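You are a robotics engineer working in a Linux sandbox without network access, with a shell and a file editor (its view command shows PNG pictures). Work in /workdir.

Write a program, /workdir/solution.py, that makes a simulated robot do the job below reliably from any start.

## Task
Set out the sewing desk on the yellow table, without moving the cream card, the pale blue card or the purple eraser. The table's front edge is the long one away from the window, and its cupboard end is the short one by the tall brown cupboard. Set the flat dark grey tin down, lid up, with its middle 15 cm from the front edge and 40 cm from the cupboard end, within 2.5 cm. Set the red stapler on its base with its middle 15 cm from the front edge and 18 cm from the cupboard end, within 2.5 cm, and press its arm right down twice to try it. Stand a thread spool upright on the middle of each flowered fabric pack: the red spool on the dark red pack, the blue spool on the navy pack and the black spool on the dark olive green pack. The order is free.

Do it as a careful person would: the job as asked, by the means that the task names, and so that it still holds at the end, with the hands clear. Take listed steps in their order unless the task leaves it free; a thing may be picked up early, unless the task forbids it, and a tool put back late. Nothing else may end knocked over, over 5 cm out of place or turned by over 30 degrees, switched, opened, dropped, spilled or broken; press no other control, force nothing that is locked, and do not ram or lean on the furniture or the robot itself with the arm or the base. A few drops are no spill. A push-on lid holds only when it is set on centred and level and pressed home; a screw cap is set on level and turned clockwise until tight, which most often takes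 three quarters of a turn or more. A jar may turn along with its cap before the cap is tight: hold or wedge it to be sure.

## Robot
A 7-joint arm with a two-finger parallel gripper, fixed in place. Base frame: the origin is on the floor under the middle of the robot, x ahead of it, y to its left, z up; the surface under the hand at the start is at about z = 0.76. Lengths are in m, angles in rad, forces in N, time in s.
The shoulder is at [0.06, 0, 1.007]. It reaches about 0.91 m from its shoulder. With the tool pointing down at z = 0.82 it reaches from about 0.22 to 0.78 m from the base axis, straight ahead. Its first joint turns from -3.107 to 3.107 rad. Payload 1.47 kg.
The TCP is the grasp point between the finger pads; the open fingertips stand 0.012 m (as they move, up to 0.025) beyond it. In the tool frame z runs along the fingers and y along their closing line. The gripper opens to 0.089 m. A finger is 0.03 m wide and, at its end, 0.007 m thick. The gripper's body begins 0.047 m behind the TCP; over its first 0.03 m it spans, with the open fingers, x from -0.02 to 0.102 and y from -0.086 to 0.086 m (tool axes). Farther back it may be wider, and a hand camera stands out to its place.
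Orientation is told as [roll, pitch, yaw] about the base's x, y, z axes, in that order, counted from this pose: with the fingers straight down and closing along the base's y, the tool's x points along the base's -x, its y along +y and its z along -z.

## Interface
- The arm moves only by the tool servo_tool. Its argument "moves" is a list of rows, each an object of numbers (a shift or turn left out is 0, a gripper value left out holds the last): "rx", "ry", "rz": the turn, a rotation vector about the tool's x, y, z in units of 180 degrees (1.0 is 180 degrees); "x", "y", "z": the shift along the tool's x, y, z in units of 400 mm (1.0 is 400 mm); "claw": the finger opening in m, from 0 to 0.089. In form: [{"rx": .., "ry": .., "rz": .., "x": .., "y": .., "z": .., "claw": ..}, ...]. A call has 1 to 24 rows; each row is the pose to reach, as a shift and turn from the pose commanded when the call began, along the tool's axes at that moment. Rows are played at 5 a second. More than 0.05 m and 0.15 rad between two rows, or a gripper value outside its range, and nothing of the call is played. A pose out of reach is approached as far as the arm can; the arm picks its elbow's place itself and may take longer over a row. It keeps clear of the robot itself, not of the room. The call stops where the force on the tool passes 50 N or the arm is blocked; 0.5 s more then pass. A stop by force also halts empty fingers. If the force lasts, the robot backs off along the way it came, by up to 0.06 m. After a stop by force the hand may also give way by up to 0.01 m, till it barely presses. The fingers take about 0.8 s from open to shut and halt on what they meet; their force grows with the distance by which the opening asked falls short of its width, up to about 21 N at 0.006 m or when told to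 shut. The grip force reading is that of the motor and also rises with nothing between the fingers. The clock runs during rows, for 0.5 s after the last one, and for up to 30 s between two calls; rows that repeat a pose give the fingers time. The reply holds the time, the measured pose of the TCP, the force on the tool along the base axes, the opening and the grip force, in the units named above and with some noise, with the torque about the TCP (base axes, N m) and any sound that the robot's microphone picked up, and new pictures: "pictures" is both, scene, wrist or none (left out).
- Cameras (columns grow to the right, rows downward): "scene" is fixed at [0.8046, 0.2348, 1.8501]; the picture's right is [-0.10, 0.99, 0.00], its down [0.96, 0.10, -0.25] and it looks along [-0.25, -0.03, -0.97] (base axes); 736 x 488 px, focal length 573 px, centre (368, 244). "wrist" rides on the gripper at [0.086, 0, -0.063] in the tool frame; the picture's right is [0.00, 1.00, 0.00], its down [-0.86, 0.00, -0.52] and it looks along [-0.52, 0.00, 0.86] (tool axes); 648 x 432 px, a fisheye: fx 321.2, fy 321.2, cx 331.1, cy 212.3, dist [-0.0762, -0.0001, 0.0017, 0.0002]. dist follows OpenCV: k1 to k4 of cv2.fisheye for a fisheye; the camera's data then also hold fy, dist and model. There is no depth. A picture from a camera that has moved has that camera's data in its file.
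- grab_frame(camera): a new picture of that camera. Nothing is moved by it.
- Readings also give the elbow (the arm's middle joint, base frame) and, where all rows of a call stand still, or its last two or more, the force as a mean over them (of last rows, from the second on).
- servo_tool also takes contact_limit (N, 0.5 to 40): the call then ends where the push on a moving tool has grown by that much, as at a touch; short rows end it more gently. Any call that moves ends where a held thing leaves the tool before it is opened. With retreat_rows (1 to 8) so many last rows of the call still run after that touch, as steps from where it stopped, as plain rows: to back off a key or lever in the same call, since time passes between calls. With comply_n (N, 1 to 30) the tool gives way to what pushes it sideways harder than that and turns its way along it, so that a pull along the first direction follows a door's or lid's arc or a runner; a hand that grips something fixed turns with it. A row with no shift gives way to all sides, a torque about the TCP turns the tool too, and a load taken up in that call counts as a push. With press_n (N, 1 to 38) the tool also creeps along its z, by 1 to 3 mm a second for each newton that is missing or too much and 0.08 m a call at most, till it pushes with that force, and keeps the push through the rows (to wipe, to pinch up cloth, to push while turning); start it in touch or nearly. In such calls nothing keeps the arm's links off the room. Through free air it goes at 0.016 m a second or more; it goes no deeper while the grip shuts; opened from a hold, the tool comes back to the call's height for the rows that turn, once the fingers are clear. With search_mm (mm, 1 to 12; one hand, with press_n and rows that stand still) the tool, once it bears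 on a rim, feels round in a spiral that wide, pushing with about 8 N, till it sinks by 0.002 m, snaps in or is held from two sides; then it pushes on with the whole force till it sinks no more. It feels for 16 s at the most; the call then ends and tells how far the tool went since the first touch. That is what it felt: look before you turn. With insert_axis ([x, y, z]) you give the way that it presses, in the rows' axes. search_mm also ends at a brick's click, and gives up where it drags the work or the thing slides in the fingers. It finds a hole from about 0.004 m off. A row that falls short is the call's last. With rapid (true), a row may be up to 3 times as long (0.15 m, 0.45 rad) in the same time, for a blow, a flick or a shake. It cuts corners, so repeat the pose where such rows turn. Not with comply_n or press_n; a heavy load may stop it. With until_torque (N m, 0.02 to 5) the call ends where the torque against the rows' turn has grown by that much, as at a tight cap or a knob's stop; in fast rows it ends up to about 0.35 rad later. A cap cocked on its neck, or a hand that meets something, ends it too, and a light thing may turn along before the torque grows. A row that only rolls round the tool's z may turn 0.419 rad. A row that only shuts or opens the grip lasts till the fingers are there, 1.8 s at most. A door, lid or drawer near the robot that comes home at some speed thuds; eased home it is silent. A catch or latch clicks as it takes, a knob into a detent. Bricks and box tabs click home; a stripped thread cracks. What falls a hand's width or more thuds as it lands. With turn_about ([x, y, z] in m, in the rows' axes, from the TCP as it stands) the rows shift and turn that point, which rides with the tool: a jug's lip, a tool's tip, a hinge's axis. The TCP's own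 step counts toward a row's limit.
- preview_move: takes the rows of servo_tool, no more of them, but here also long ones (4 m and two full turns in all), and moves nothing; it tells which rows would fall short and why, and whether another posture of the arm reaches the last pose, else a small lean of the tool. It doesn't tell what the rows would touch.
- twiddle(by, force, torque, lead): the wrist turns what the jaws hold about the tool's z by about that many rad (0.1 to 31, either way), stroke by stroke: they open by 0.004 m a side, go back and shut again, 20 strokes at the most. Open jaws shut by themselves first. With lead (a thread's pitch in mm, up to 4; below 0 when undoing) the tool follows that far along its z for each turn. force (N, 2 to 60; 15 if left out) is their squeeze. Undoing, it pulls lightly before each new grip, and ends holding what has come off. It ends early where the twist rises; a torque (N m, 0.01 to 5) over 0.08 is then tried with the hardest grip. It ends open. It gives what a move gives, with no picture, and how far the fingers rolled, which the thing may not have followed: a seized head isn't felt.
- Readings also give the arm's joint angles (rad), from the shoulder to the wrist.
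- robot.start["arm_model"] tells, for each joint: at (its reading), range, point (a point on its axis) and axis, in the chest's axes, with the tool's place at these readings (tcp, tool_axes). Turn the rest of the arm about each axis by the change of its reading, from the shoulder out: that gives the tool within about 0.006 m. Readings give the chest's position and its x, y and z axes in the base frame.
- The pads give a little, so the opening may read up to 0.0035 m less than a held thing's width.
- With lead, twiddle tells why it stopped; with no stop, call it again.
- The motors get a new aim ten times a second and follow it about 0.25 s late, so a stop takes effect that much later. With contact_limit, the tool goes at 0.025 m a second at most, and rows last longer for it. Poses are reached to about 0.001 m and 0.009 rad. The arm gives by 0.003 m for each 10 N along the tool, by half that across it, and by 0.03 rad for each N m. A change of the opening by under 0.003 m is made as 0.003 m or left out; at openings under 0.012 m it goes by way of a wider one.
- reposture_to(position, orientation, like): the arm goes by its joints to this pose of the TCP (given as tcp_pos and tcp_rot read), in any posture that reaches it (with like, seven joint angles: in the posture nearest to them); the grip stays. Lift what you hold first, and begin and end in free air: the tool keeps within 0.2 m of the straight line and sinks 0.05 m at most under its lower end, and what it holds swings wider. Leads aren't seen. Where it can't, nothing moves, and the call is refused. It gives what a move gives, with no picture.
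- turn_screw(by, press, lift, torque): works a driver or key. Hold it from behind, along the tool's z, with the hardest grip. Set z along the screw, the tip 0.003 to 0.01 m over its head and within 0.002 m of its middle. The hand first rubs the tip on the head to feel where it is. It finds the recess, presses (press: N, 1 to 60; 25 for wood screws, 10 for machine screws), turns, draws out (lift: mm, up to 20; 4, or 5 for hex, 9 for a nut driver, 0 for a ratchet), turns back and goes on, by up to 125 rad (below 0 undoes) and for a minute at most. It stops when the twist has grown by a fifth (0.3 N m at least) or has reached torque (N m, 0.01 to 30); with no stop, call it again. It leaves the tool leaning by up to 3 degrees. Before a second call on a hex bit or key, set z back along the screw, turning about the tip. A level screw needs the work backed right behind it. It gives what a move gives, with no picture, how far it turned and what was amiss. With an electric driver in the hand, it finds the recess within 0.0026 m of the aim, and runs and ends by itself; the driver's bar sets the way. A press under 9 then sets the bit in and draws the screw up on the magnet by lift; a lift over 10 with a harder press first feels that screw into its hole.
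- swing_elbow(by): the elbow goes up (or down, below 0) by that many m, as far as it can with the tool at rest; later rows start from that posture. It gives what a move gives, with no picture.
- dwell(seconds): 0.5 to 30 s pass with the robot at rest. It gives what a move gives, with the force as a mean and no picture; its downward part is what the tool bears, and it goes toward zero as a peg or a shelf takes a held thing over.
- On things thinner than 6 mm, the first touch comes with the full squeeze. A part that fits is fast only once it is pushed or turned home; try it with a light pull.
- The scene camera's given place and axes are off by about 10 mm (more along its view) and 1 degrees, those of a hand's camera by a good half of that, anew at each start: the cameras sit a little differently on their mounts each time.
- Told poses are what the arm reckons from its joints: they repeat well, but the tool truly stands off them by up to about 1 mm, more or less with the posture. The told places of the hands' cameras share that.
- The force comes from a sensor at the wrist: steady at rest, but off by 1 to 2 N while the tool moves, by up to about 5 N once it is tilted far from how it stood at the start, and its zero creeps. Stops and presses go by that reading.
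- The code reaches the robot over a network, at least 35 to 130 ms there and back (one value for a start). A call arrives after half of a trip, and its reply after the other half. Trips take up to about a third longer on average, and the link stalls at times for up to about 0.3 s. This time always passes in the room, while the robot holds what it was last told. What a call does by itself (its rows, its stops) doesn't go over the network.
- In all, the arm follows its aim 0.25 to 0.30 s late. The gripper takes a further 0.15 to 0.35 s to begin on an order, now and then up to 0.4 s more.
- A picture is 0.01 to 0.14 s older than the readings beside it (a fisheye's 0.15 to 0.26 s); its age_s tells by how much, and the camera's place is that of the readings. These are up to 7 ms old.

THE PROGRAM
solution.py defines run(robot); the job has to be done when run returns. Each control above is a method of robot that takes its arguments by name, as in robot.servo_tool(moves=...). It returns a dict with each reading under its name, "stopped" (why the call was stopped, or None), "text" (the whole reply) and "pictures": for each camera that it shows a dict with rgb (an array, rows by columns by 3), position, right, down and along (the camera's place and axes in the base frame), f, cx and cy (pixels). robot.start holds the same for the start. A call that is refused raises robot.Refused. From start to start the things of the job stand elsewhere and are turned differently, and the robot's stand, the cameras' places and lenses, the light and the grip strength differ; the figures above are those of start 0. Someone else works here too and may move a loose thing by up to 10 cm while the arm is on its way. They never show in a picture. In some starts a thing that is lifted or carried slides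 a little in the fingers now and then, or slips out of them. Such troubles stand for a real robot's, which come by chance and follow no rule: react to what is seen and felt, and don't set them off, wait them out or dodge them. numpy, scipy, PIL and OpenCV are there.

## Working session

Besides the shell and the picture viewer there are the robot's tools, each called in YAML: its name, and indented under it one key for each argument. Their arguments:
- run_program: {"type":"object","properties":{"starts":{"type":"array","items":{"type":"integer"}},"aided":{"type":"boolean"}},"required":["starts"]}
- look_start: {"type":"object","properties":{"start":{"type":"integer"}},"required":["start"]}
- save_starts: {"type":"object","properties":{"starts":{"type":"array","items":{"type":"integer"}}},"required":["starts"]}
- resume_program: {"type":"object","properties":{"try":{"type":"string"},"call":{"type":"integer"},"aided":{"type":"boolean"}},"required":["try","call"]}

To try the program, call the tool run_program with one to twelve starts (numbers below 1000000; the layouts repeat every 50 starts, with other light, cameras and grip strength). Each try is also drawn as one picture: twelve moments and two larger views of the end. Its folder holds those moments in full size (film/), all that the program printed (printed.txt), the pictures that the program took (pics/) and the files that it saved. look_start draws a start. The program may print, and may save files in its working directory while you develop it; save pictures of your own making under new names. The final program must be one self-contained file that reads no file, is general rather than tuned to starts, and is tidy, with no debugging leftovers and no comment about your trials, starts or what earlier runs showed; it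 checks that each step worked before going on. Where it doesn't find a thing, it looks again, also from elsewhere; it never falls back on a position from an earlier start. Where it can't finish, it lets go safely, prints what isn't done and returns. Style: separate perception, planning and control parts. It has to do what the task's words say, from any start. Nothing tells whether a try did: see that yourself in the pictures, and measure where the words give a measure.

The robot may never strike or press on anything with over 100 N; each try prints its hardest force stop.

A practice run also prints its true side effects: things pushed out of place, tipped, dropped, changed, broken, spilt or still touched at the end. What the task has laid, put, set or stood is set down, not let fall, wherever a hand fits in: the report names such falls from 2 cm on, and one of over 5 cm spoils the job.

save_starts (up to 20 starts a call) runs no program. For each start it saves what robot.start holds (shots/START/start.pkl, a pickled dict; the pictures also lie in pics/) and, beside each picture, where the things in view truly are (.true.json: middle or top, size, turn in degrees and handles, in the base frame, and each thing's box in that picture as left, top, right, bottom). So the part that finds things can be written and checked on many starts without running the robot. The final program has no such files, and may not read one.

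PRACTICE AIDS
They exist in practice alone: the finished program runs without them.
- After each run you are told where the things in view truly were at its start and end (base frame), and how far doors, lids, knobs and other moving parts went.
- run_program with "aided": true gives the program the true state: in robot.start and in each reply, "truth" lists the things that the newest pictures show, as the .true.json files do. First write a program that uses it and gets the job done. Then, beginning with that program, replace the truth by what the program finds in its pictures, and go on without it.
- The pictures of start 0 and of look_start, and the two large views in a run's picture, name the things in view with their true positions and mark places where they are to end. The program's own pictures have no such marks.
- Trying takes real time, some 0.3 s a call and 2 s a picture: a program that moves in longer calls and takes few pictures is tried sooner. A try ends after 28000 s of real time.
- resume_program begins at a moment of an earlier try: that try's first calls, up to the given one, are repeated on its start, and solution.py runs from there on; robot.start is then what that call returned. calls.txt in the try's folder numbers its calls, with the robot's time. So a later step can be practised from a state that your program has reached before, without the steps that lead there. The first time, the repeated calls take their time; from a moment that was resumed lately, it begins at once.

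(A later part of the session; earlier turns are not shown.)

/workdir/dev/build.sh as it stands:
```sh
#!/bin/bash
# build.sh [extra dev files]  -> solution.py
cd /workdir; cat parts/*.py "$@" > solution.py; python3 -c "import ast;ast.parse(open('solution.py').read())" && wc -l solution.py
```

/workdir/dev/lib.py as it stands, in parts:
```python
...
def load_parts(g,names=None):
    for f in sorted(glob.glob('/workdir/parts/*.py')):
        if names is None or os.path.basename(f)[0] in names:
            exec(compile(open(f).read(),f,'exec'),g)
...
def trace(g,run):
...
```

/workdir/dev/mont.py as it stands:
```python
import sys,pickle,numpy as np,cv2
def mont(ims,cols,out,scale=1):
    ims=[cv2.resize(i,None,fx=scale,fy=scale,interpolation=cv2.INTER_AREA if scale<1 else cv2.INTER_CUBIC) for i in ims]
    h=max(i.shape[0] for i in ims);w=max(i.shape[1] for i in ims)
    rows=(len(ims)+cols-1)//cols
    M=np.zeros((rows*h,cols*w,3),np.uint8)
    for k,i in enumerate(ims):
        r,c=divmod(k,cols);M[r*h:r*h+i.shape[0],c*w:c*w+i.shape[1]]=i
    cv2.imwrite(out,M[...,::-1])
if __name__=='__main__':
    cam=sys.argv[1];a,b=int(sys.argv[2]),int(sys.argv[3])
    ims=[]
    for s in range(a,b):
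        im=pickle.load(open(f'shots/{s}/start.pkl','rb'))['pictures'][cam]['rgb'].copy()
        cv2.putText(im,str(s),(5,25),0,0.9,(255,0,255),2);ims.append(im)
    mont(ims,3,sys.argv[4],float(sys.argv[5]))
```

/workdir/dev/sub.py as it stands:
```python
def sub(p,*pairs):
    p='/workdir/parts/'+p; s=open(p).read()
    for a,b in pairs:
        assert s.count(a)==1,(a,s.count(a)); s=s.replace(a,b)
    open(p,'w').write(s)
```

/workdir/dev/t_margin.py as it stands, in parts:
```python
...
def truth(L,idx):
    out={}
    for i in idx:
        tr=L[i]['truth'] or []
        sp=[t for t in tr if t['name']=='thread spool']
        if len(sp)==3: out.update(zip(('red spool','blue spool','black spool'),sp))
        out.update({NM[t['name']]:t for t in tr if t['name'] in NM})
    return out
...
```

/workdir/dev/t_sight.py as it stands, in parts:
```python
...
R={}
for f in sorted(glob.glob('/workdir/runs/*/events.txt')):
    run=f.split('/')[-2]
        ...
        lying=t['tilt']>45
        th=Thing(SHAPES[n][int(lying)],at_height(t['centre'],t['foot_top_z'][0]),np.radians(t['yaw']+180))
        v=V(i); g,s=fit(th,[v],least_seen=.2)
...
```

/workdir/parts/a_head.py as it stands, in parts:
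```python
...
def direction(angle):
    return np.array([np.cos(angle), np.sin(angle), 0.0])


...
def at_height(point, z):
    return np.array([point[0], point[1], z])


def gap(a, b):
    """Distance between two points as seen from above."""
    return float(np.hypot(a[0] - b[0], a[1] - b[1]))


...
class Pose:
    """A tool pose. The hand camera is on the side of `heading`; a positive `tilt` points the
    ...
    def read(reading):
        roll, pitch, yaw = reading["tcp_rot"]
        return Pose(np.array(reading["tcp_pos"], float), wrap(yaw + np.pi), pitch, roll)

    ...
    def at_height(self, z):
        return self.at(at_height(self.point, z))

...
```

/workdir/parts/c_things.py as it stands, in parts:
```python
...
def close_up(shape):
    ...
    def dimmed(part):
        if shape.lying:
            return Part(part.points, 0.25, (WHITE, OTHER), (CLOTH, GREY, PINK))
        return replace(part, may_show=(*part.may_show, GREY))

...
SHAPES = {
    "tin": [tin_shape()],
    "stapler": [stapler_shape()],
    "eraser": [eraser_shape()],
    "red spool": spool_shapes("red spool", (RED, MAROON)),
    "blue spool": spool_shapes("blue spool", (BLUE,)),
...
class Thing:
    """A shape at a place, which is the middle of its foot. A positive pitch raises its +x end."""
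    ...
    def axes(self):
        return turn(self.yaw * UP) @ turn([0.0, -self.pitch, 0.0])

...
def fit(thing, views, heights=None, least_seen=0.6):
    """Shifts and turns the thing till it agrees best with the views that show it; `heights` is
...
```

View /workdir/dev/m.png

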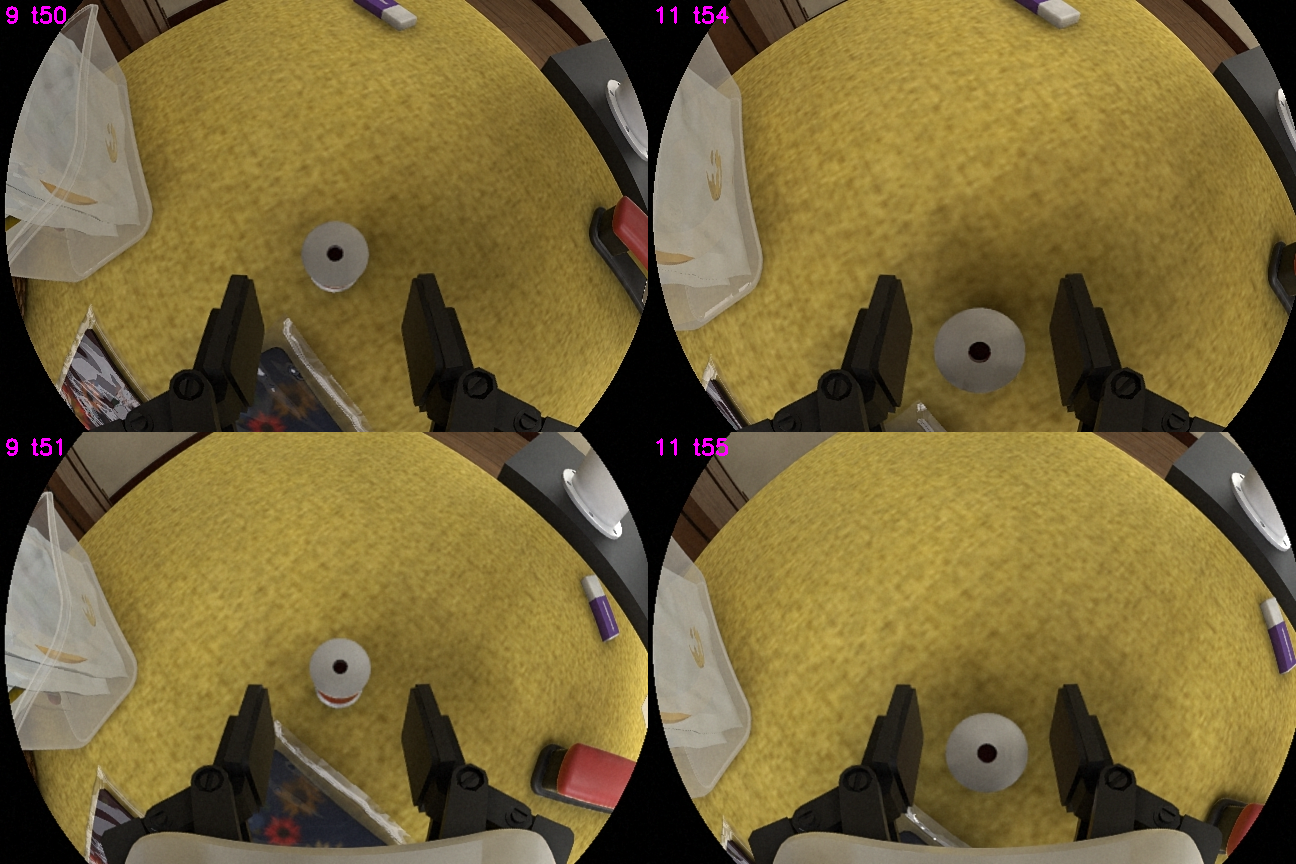

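```bash
cd /workdir; cat > dev/t_grey.py <<'E'
import sys,re;sys.path.insert(0,'/workdir/dev')
from lib import *
load_parts(globals(),'abcd')
def close2(shape):
    def dimmed(part):
        return replace(part, shows=(WHITE, GREY))
    return replace(shape, parts=[dimmed(part) if part.shows == (WHITE,) else part for part in shape.parts])
R=[];N=[]
rng=np.random.default_rng(0)
for f in sorted(glob.glob('/workdir/runs/*/events.txt')):
    run=f.split('/')[-2]
    if run<'016': continue
    ev=re.findall(r'sight (.* spool) pic (\d+) moved (\S+) q (\S+)',open(f).read())
    if not ev: continue
    L,T,V,TH,looks,calls=trace(globals(),run)
    for n,i,m,q in ev:
        i=int(i); tr=[t for t in L[i]['truth'] or [] if t['name']=='thread spool']
        if not tr or float(q)<.15: continue
        P=Pose.read(L[i]['reading']); t=min(tr,key=lambda t:np.linalg.norm((np.array(t['centre'])-P.point)@P.axes[:,:2]))
        if t['tilt']>45: continue
        p=at_height(t['centre'],t['foot_top_z'][0]); v=V(i); row=[];neg=[]
        off=0.003*direction(rng.uniform(0,7)); far=0.045*direction(rng.uniform(0,7))
        for c in (close_up,close2):
            g,s=fit(Thing(c(SHAPES[n][0]),p+off),[v],least_seen=.2); row+=[s,1000*gap(g.place,p)]
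            g,s=fit(Thing(c(SHAPES[n][0]),p+far),[v],least_seen=.2); neg+=[s if gap(g.place,p+far)<.015 else -1]
        R.append(row+[p[2]>.765]); N.append(neg)
R=np.array(R);N=np.array(N); np.set_printoptions(precision=2,suppress=True,linewidth=200)
print(len(R))
for on in (0,1):
    r=R[R[:,4]==on]
    for k in (0,2): print('on pack',on,'variant',k//2,'lowest q',np.sort(r[:,k])[:6],'err mean',r[:,k+1].mean().round(2),'max',np.sort(r[:,k+1])[-5:])
for k in (0,1): print('neg',k,np.sort(N[:,k])[-8:])
E
export OMP_NUM_THREADS=1 OPENBLAS_NUM_THREADS=1; time python3 dev/t_grey.py
```

```text
468
on pack 0 variant 0 lowest q [-0.51  0.09  0.31  0.46  0.51  0.57] err mean 1.34 max [3.   3.19 3.54 3.58 3.95]
on pack 0 variant 1 lowest q [-0.51  0.09  0.63  0.73  0.76  0.77] err mean 1.33 max [3.   3.19 3.45 3.95 4.01]
on pack 1 variant 0 lowest q [0.28 0.33 0.77 0.79 0.8  0.81] err mean 1.53 max [3.52 3.56 3.69 5.   5.25]
on pack 1 variant 1 lowest q [0.32 0.36 0.77 0.79 0.8  0.81] err mean 1.52 max [3.69 3.82 3.93 5.   5.25]
neg 0 [0.09 0.18 0.2  0.21 0.21 0.29 0.32 0.4 ]
neg 1 [0.2  0.21 0.28 0.3  0.35 0.35 0.38 0.41]
real	0m51.219s
user	0m49.094s
sys	0m1.266s
```

```bash
cd /workdir/dev; python3 - <<'E'
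from sub import sub
sub('c_things.py',('return replace(part, may_show=(*part.may_show, GREY))','return replace(part, shows=(WHITE, GREY))'))
E
cd ..; cat parts/d_plan.py; grep -h "sight stapler\|sight tin" runs/0{18,19,20,21,22}_*/events.txt | awk '{print $NF, $3}' | sort -n | head -20 | tr '\n' ';'
```

```text
# ======================================================================================
# Planning
# ======================================================================================

TABLE_GOALS = {"stapler": (0.15, 0.18, 0.0), "tin": (0.15, 0.40, 0.0)}
PACK_GOALS = {"red spool": "red pack", "black spool": "olive pack", "blue spool": "navy pack"}
ORDER = ("red spool", "stapler", "tin", "black spool", "blue spool")
LEEWAY = 0.021          # how far from its goal a thing may be set to keep off another
PACK_TOP = 0.013
HOVER, CLEAR = 0.05, 0.1     # how far back along the fingers the hand takes a close look, and is clear
REST_Z = TABLE_Z + 0.38
OPEN = 0.089
LINK_RADIUS = 0.06
LEAST_REACH, MOST_STRETCH = 0.21, 0.64  # of the TCP from the base's axis, and of the wrist from the shoulder
LEAST_TILT, MOST_TILT = -0.55, 1.25     # beyond these the camera or the hand would touch the table
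CAMERA_PLACE = np.array([0.086, 0.0, -0.063])
CLEAR_SIGHT = np.array([-0.31, 0.0, 0.95])      # the camera's line of sight that passes well over the fingers

# Places of the hand camera in the table's frame, with the hand's heading in that frame and its tilt.
LOOKOUTS = [((0.13, 0.15, 0.40), -0.3, 0.45), ((0.36, 0.33, 0.46), 0.0, 0.54), ((0.56, 0.35, 0.45), -0.1, 0.7),
            ((0.48, 0.56, 0.40), 0.3, 0.56), ((0.36, 0.80, 0.40), 0.7, 0.6), ((0.14, 0.66, 0.38), 1.9, 0.2),
            ((0.18, 0.42, 0.38), -1.2, 0.1)]
CLOSER_LOOKOUTS = [((0.20, 0.28, 0.34), 0.3, 0.5), ((0.36, 0.46, 0.32), -0.6, 0.4), ((0.50, 0.62, 0.32), 0.2, 0.6),
                   ((0.30, 0.62, 0.32), 1.0, 0.4), ((0.16, 0.84, 0.34), 1.0, 0.5)]


@dataclass(frozen=True)
class Grip:
    """A way to hold a thing."""
    height: float       # of the hold over the thing's foot
    opening: float      # with which the fingers come and go
    width: float        # that they hold
    weight: float       # of the thing, in newtons
    tilts: tuple        # to choose from
    short: float = 0.0  # by which the TCP stays back, to reach farther with the fingertips

    def drop(self, tilt):
        """How far the lowest corner of the fingers is below the TCP."""
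        return fingertip_reach(self.width) * np.cos(tilt) + 0.015 * abs(np.sin(tilt))

    def pose(self, foot, heading, tilt):
        return Pose(foot + max(self.height, self.drop(tilt) + 0.004) * UP, heading, tilt).backed(self.short)


SPOOL_GRIP = Grip(0.038, 0.054, 0.027, 0.1, (-0.25, 0.0, 0.2, 0.4, 0.55, 0.7, 0.85, 1.0))
TIP_GRIP = replace(SPOOL_GRIP, tilts=(0.85, 1.0), short=0.018)
END_GRIP = replace(SPOOL_GRIP, opening=0.068, width=SPOOL_HEIGHT)
GRIPS = {"tin": [Grip(0.022, OPEN, 0.0705, 1.3, (0.0, 0.15, 0.3, 0.45))],
         "stapler": [Grip(0.042, 0.064, 0.035, 2.4, (0.0, 0.2, 0.4))],
         **dict.fromkeys(PACK_GOALS, [SPOOL_GRIP, TIP_GRIP])}


@dataclass(frozen=True)
class Transfer:
    """How and where the hand takes a thing, where it lets go, what the thing then is, and what speaks against it."""
    grip: Grip
    pick: Pose
    place: Pose
    result: Thing
    cost: float


def camera_pose(place, heading, tilt):
    pose = Pose(np.zeros(3), heading, tilt)
    return pose.at(place - pose.to_base(CAMERA_PLACE))


def lookout_pose(table, lookout):
    place, heading, tilt = lookout
    return camera_pose(table.to_base(place), table.angle + heading, tilt)


def over(pose):
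    """The pose, raised to where the hand is over all the things of the job."""
    return pose.at_height(max(pose.point[2], TABLE_Z + 0.15))


def rest_pose(pose):
    """A pose high up and near the robot, on the side of the given one, where the arm may change its posture."""
    return Pose(at_height(0.38 * direction(bearing(pose.point)), REST_Z), pose.heading, min(pose.tilt, 0.45))


def hand_balls(opening):
    """Balls (x, y, z, radius) in the tool frame that stand for the fingers, the camera and the wrist."""
    tip, pad = fingertip_reach(opening), opening / 2
    side = [(x, pad + 0.0035, tip - 0.0036, 0.0036) for x in (-0.0115, 0.0, 0.0115)]
    side += [(x, pad + out, tip - up, radius) for x in (-0.009, 0.009)
             for out, up, radius in ((0.004, 0.016, 0.006), (0.007, 0.03, 0.008))]
    side += [(0.0, pad + 0.012, tip - 0.052, 0.018), (0.0, pad + 0.018, -0.062, 0.025),
             (0.0, 0.022, -0.097, 0.045), (0.0, 0.015, -0.14, 0.047), (0.082, 0.008, -0.068, 0.025)]
    middle = [(0.045, 0.0, -0.085, 0.03), (0.08, 0.0, -0.1, 0.028)]
    middle += [(0.0, 0.0, z, 0.05) for z in (-0.18, -0.22, -0.26)]
    return np.vstack([side, np.array(side) * [1, -1, 1, 1], middle])


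def footprint(shape, spacing=0.014):
    """Points all over a shape's underside."""
    length, width, _ = shape.extent
    return block(*(np.linspace(-half, half, int(2 * half / spacing) + 2) for half in (length, width)), [0.0])


def load_balls(thing, pick):
    """The underside of a held thing in the tool frame, as low as it may hang after sliding a little."""
    points = (thing.to_base(footprint(thing.shape)) - 0.008 * UP - pick.point) @ pick.axes
    return np.column_stack([points, np.zeros(len(points))])


def forearm(tcps, pointing):
    """Points from the wrist toward the raised elbow, and the distance from the shoulder to the wrist."""
    upper_arm, lower_arm, hand, wrist_offset = 0.298, 0.351, 0.247, 0.076
    back = tcps - hand * pointing - SHOULDER
    wrist = back - wrist_offset * unit(back - np.outer(back @ pointing, pointing))
    stretch = np.linalg.norm(wrist, axis=1, keepdims=True)
    out = wrist / stretch
    cosine = np.clip((stretch ** 2 + upper_arm ** 2 - lower_arm ** 2) / (2 * stretch * upper_arm), -0.997, 0.997)
    elbow = upper_arm * (cosine * out + np.sqrt(1 - cosine ** 2) * unit(UP - out[:, 2:] * out))
    return SHOULDER + np.stack([wrist + share * (elbow - wrist) for share in (0.0, 0.2, 0.4, 0.6)], 1), stretch[:, 0]


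def shortfall(have, want):
    """0 with as much room as wanted, 1 with none, and growing steadily beyond."""
    lack = np.maximum(1 - have / want, 0)
    return np.where(lack < 1, lack ** 2, 2 * lack - 1)


def risks(scene, pose, shifts, balls, but=(), room=1.0):
    """What speaks against the pose, moved by each of the shifts; about 10 means a touch or no reach."""
    tcps = pose.point + shifts
    arm, stretch = forearm(tcps, pose.axes[:, 2])
    points = np.concatenate([tcps[:, None] + balls[:, :3] @ pose.axes.T, arm], axis=1)
    radii = np.append(balls[:, 3], [LINK_RADIUS] * arm.shape[1])
    bulky = radii > 0.02
    from_things = scene.distance(points, but) - radii
    from_clutter = scene.clutter.distance(points) - radii * np.where(bulky, 1.3, 1.0)
    from_table = (points[..., 2] - TABLE_Z - radii)[:, bulky]
    return (10 * shortfall(from_things.min(1), 0.014 * room)
            + 3 * shortfall(from_clutter.min(1), 0.02 * room)
            + 10 * shortfall(from_table.min(1), 0.02)
            + 10 * shortfall(MOST_STRETCH - stretch, 0.035)
            + 10 * shortfall(np.hypot(*tcps[:, :2].T) - LEAST_REACH, 0.04))


def pose_cost(scene, pose, opening, but):
    """The risk of coming to a pose and of leaving it, and how awkward it is for the wrist."""
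    way = [pose, pose.raised(0.025), pose.backed(0.025), pose.backed(HOVER), pose.backed(CLEAR),
           pose.backed(CLEAR).raised(0.05)]
    risk = risks(scene, pose, [each.point - pose.point for each in way], hand_balls(opening), but).max()
    return risk + 0.1 * pose.twist ** 2 + 10 * shortfall(2.7 - abs(pose.twist), 0.6) + pose.tilt ** 2


def rehearse(scene, joints, pick, place):
    """What speaks against the postures that the arm would go through from rest to rest."""
    stops = [rest_pose(pick), over(pick.backed(CLEAR)), pick.backed(CLEAR), pick, pick.raised(0.03), place.raised(0.03),
             place, place.backed(CLEAR), over(place.backed(CLEAR)), rest_pose(place)]
    path, worst_miss = [joints.fresh(stops[0])], 0.0
    for start, end in zip(stops, stops[1:]):
        for share in np.linspace(0, 1, int(1.5 * start.rows_to(end)) + 2)[1:]:
            pose = start.toward(end, share)
            angles, miss = joints.toward(joints.toward(path[-1], pose)[0], pose)
            path.append(angles)
            worst_miss = max(worst_miss, miss)
    path = np.array(path)
    arm = np.array([np.linspace(points[3], points[5], 5) for points, _ in map(joints.place, path[::3])])
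    room = min(scene.distance(arm, ()).min(), scene.clutter.distance(arm).min()) - LINK_RADIUS
    return (3 * shortfall(np.minimum(path - joints.low, joints.high - path).min(), 0.2)
            + 3 * shortfall(0.5 - np.abs(np.diff(path, axis=0)).max(), 0.25)
            + 10 * shortfall(0.02 - worst_miss, 0.012) + 5 * shortfall(room, 0.03))


def best_transfer(scene, joints, options):
    """Rehearses the promising options, but only the first of those that are much alike."""
    best, tried = None, set()
    for option in sorted(options, key=lambda option: option.cost):
        if len(tried) == 120 or best and option.cost > best.cost - 0.1:
            break
        kind = option.grip, option.pick.tilt, round(option.pick.twist / 0.3), round(option.place.twist / 0.3)
        if kind not in tried:
            tried.add(kind)
            option = replace(option, cost=option.cost + rehearse(scene, joints, option.pick, option.place))
            best = option if not best or option.cost < best.cost else best
    return best


def all_round(first=0.0, count=24):
    return first + np.arange(count) * 2 * np.pi / count


def free_places(scene, shape, middle, yaws, radius, step):
    """For each yaw, the spot near `middle` at which the shape best keeps off other things, with its cost."""
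    shifts = block(*[np.arange(-radius, radius + 1e-6, step)] * 2, [0.0])
    shifts = shifts[np.linalg.norm(shifts, axis=1) <= radius + 1e-6]
    for yaw in yaws:
        points = shifts[:, None] + Thing(shape, middle, yaw).to_base(footprint(shape, 0.009))
        costs = (0.6 * (np.linalg.norm(shifts, axis=1) / radius) ** 2
                 + 3 * shortfall(scene.distance(points, [shape.name]).min(1), 0.008) ** 0.5
                 + 1.0 * shortfall(scene.distance(points, [shape.name]).min(1), 0.025)
                 + 1.5 * shortfall(scene.clutter.distance(points).min(1), 0.016)
                 + 10 * shortfall(scene.table.from_base(points)[..., :2].min((1, 2)), 0.03))
        yield Thing(shape, middle + shifts[costs.argmin()], yaw), costs.min()


def goal_of(scene, name):
    """Where the middle of a thing's foot belongs."""
    if name in TABLE_GOALS:
        return scene.table.to_base(TABLE_GOALS[name])
    return scene.things[PACK_GOALS[name]].place + PACK_TOP * UP


def plan_transfer(scene, joints, name):
    """The best way to take an upright thing to its goal. It keeps its tilt, and so stays upright."""
    thing, goal = scene.things[name], goal_of(scene, name)
    but = [name] + [other for other, pack in scene.things.items()
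                    if "pack" in other and pack.distance(thing.place) < -0.003]
    if name in TABLE_GOALS:
        neighbours = [other for other in scene.things.values() if gap(other.place, goal) < 0.1]
        yaws = np.concatenate([all_round(scene.table.angle), *(all_round(other.yaw, 4) for other in neighbours)])
        headings, spots = all_round(thing.yaw, 2), list(free_places(scene, thing.shape, goal, yaws, LEEWAY, 0.0015))
    else:
        headings, spots = all_round(), [(Thing(thing.shape, goal, yaw), 0.0) for yaw in all_round()]
    options = []
    for grip, tilt in ((grip, tilt) for grip in GRIPS[name] for tilt in grip.tilts):
        picks = [grip.pose(thing.place, heading, tilt) for heading in headings]
        places = [grip.pose(spot.place, spot.yaw, tilt) for spot, _ in spots]
        pick_costs = [pose_cost(scene, pick, grip.opening, but) + 12 * bool(grip.short) for pick in picks]
        place_costs = [pose_cost(scene, place, grip.opening, [name, PACK_GOALS.get(name)]) + cost
                       for place, (_, cost) in zip(places, spots)]
        for pick, pick_cost in zip(picks, pick_costs):
            for place, place_cost, (spot, _) in zip(places, place_costs, spots):
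                result = replace(spot, yaw=thing.yaw + place.heading - pick.heading)
                swing = (0.05 + tilt ** 4) * abs(place.twist - pick.twist)
                options.append(Transfer(grip, pick, place, result, pick_cost + place_cost + swing))
    return best_transfer(scene, joints, options)


def plan_inspection(scene, name):
    """A lying spool, turned so that its +x end is the easier one to see, and the pose from which to see that."""
    options = []
    for spool in (scene.things[name], scene.things[name].end_for_end()):
        for aside, heading, tilt in itertools.product((-0.5, 0.0, 0.5), all_round(0.0, 12), (0.3, 0.6, 0.9)):
            camera = spool.place + 0.17 * direction(spool.yaw + aside) + 0.21 * UP
            pose = camera_pose(camera, heading, tilt)
            facing, ahead = unit(spool.from_base(camera))[0], unit(spool.place - camera) @ pose.axes @ CLEAR_SIGHT
            cost = 10 * shortfall(facing - 0.2, 0.45) + 20 * shortfall(ahead - 0.87, 0.1)
            options.append((cost + pose_cost(scene, pose, OPEN, ()), spool, pose))
    return min(options, key=lambda option: option[0])[1:]


def open_spot(scene, name):
    """A spot of bare cloth near a thing, in easy reach and off the goals."""
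    spots = scene.table.grid((0.08, 0.5), (0.1, 0.9), 0.015).reshape(-1, 3)
    off_goals = [np.linalg.norm(spots - goal_of(scene, other), axis=1) - 0.05 for other in TABLE_GOALS]
    room = np.min([scene.distance(spots, [name]), scene.clutter.distance(spots), *off_goals], axis=0)
    costs = (8 * shortfall(room, 0.09) + 2 * np.linalg.norm(spots - scene.things[name].place, axis=1)
             + ((np.hypot(*spots[:, :2].T) - 0.52) / 0.13) ** 2)
    return spots[costs.argmin()]


def plan_turnover(scene, joints, spool, results):
    """The best way to make a lying spool into one of the results, which come with their costs. Taken by its
    sides, over the nearer flange, it tips with the hand; taken by its ends, it comes to lie flat."""
    name, middle = spool.shape.name, spool.to_base(SPOOL_RADIUS * UP)
    but = [name, *(other for other in scene.things if "pack" in other)]
    options = []
    for quarters, tilt in itertools.product(range(4), np.arange(LEAST_TILT, MOST_TILT, 0.15)):
        turned, tipping = quarters * np.pi / 2, (1, 0, -1, 0)[quarters]
        grip = SPOOL_GRIP if tipping else END_GRIP
        hold = middle + 0.011 * np.sign(tipping * (spool.pitch - tilt)) * spool.axes[:, 0]
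        pick = Pose(hold, spool.yaw + turned, tilt).backed(fingertip_reach(grip.width))
        pick = pick.at_height(hold[2] - 0.01 + grip.drop(tilt))
        in_hand = (middle - pick.point) @ pick.axes
        first = pose_cost(scene, pick, grip.opening, but) + (0 if tipping else 1 + 10 * abs(spool.pitch))
        for result, cost in results:
            pitch, height = (0.0, SPOOL_RADIUS) if result.shape.lying else (np.pi / 2, SPOOL_HEIGHT / 2)
            place = Pose(np.zeros(3), result.yaw + turned, tilt + tipping * (pitch - spool.pitch))
            place = place.at(result.place + height * UP - place.to_base(in_hand))
            if LEAST_TILT <= place.tilt <= MOST_TILT and (tipping or result.shape.lying):
                cost += first + pose_cost(scene, place, grip.opening, [name]) + 0.05 * abs(place.twist - pick.twist)
                options.append(Transfer(grip, pick, place, result, cost))
    return best_transfer(scene, joints, options)


def plan_stand_up(scene, joints, name):
    """The best way to stand a lying spool on bare cloth, head up, or else to lay it there so that this can be done."""
    spot, (standing, lying) = open_spot(scene, name), SHAPES[name]
    upright = [(Thing(standing, spot, yaw), 0.0) for yaw in all_round(0.0, 16)]
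    flat = [Thing(lying, spot, yaw) for yaw in all_round(bearing(spot), 6)]
    flat = [(spool, 3 + plan_turnover(scene, joints, spool, upright).cost) for spool in flat]
    return plan_turnover(scene, joints, scene.things[name], upright + flat)


def plan_press(scene, name, spot):
    """The best pose to press down on a spot of a thing with shut fingers."""
    thing = scene.things[name]
    poses = [Pose(thing.to_base(spot) + fingertip_reach(0.0) * UP, heading) for heading in all_round(thing.yaw, 4)]
    return min(poses, key=lambda pose: pose_cost(scene, pose, 0.0, [name]))


def plan_route(scene, start, end, balls, lifts, lift_costs, but=(), room=1.0):
    """Poses from above `start` to above `end`: the line or bend, and the lifts along it, of least cost."""
    line = (end.point - start.point) * [1, 1, 0]
    across = np.cross(UP, unit(line))
    bends = [(0.5, 0.0), *itertools.product((0.25, 0.5, 0.75), (0.04, -0.04, 0.09, -0.09, 0.15, -0.15))]
    swing = abs(start.toward(end, 1.0).heading - start.heading) + abs(end.tilt - start.tilt)
    best = np.inf, None
    for at, by in bends if np.linalg.norm(line) > 0.06 else bends[:1]:
        length = np.hypot(at * np.linalg.norm(line), by) + np.hypot((1 - at) * np.linalg.norm(line), by)
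        shares = np.linspace(0, 1, int(max(length / 0.016, swing / 0.15)) + 2)
        asides = np.outer(np.interp(shares, [0, at, 1], [0, by, 0]), across)
        poses = [start.toward(end, share).shifted(aside) for share, aside in zip(shares, asides)]
        costs = np.array([risks(scene, pose, np.outer(lifts, UP), balls, but, room) + lift_costs for pose in poses])
        chosen = ndimage.maximum_filter1d(costs.argmin(1), 3)
        costs = costs[np.arange(len(poses)), chosen]
        total = costs.max() + (costs.mean() + 2) * length / 0.3
        if total < best[0]:
            best = total, [pose.raised(lifts[k]) for pose, k in zip(poses, chosen)]
    return best[1]


def plan_carry(scene, thing, grip, pick, place):
    """Keeps a held thing low, so that it would not fall far."""
    lifts = np.append(np.arange(0.022, 0.08, 0.005), np.arange(0.09, 0.2, 0.02))
    balls = np.vstack([hand_balls(grip.width), load_balls(thing, pick)])
    return plan_route(scene, pick, place, balls, lifts, (lifts / 0.04) ** 2 + 1.5 * (lifts > 0.045), [thing.shape.name])


def plan_travel(scene, start, end, opening):
    """Takes the empty hand well over everything."""
    lifts = np.arange(0.0, 0.34, 0.03)
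    return plan_route(scene, over(start), over(end), hand_balls(opening), lifts, 3 * lifts, room=2.5)
0.50 stapler;0.52 stapler;0.55 stapler;0.55 stapler;0.55 stapler;0.55 stapler;0.56 stapler;0.56 stapler;0.56 stapler;0.56 stapler;0.56 stapler;0.57 stapler;0.57 stapler;0.57 stapler;0.57 stapler;0.57 stapler;0.58 stapler;0.58 stapler;0.58 stapler;0.58 stapler;
```

```bash
cd /workdir; dev/build.sh; python3 -c "
import ast,re
s=open('solution.py').read(); ast.parse(s); print(len(s.splitlines()), max(map(len,s.splitlines())), [w for w in ('open(','pickle','truth','_ev','trace','start ','trial run') if w in s]); print(re.findall(r'print\(.*',s))"; python3 -m pyflakes solution.py 2>&1 | head; md5sum solution.py; cp solution.py dev/solution_final1.py
```

```text
1707 solution.py
1707 120 []
['print(shape, spacing=0.014):', 'print(thing.shape)) - 0.008 * UP - pick.point) @ pick.axes', 'print(shape, 0.009))', 'print(f"Looking again: {surprise}")', 'print("Not done: " + ", ".join(undone) if undone else "The sewing desk is set out.")']
python3.13: No module named pyflakes
a75334b8715b7d645d0eb60e8810a5a0  solution.py
```

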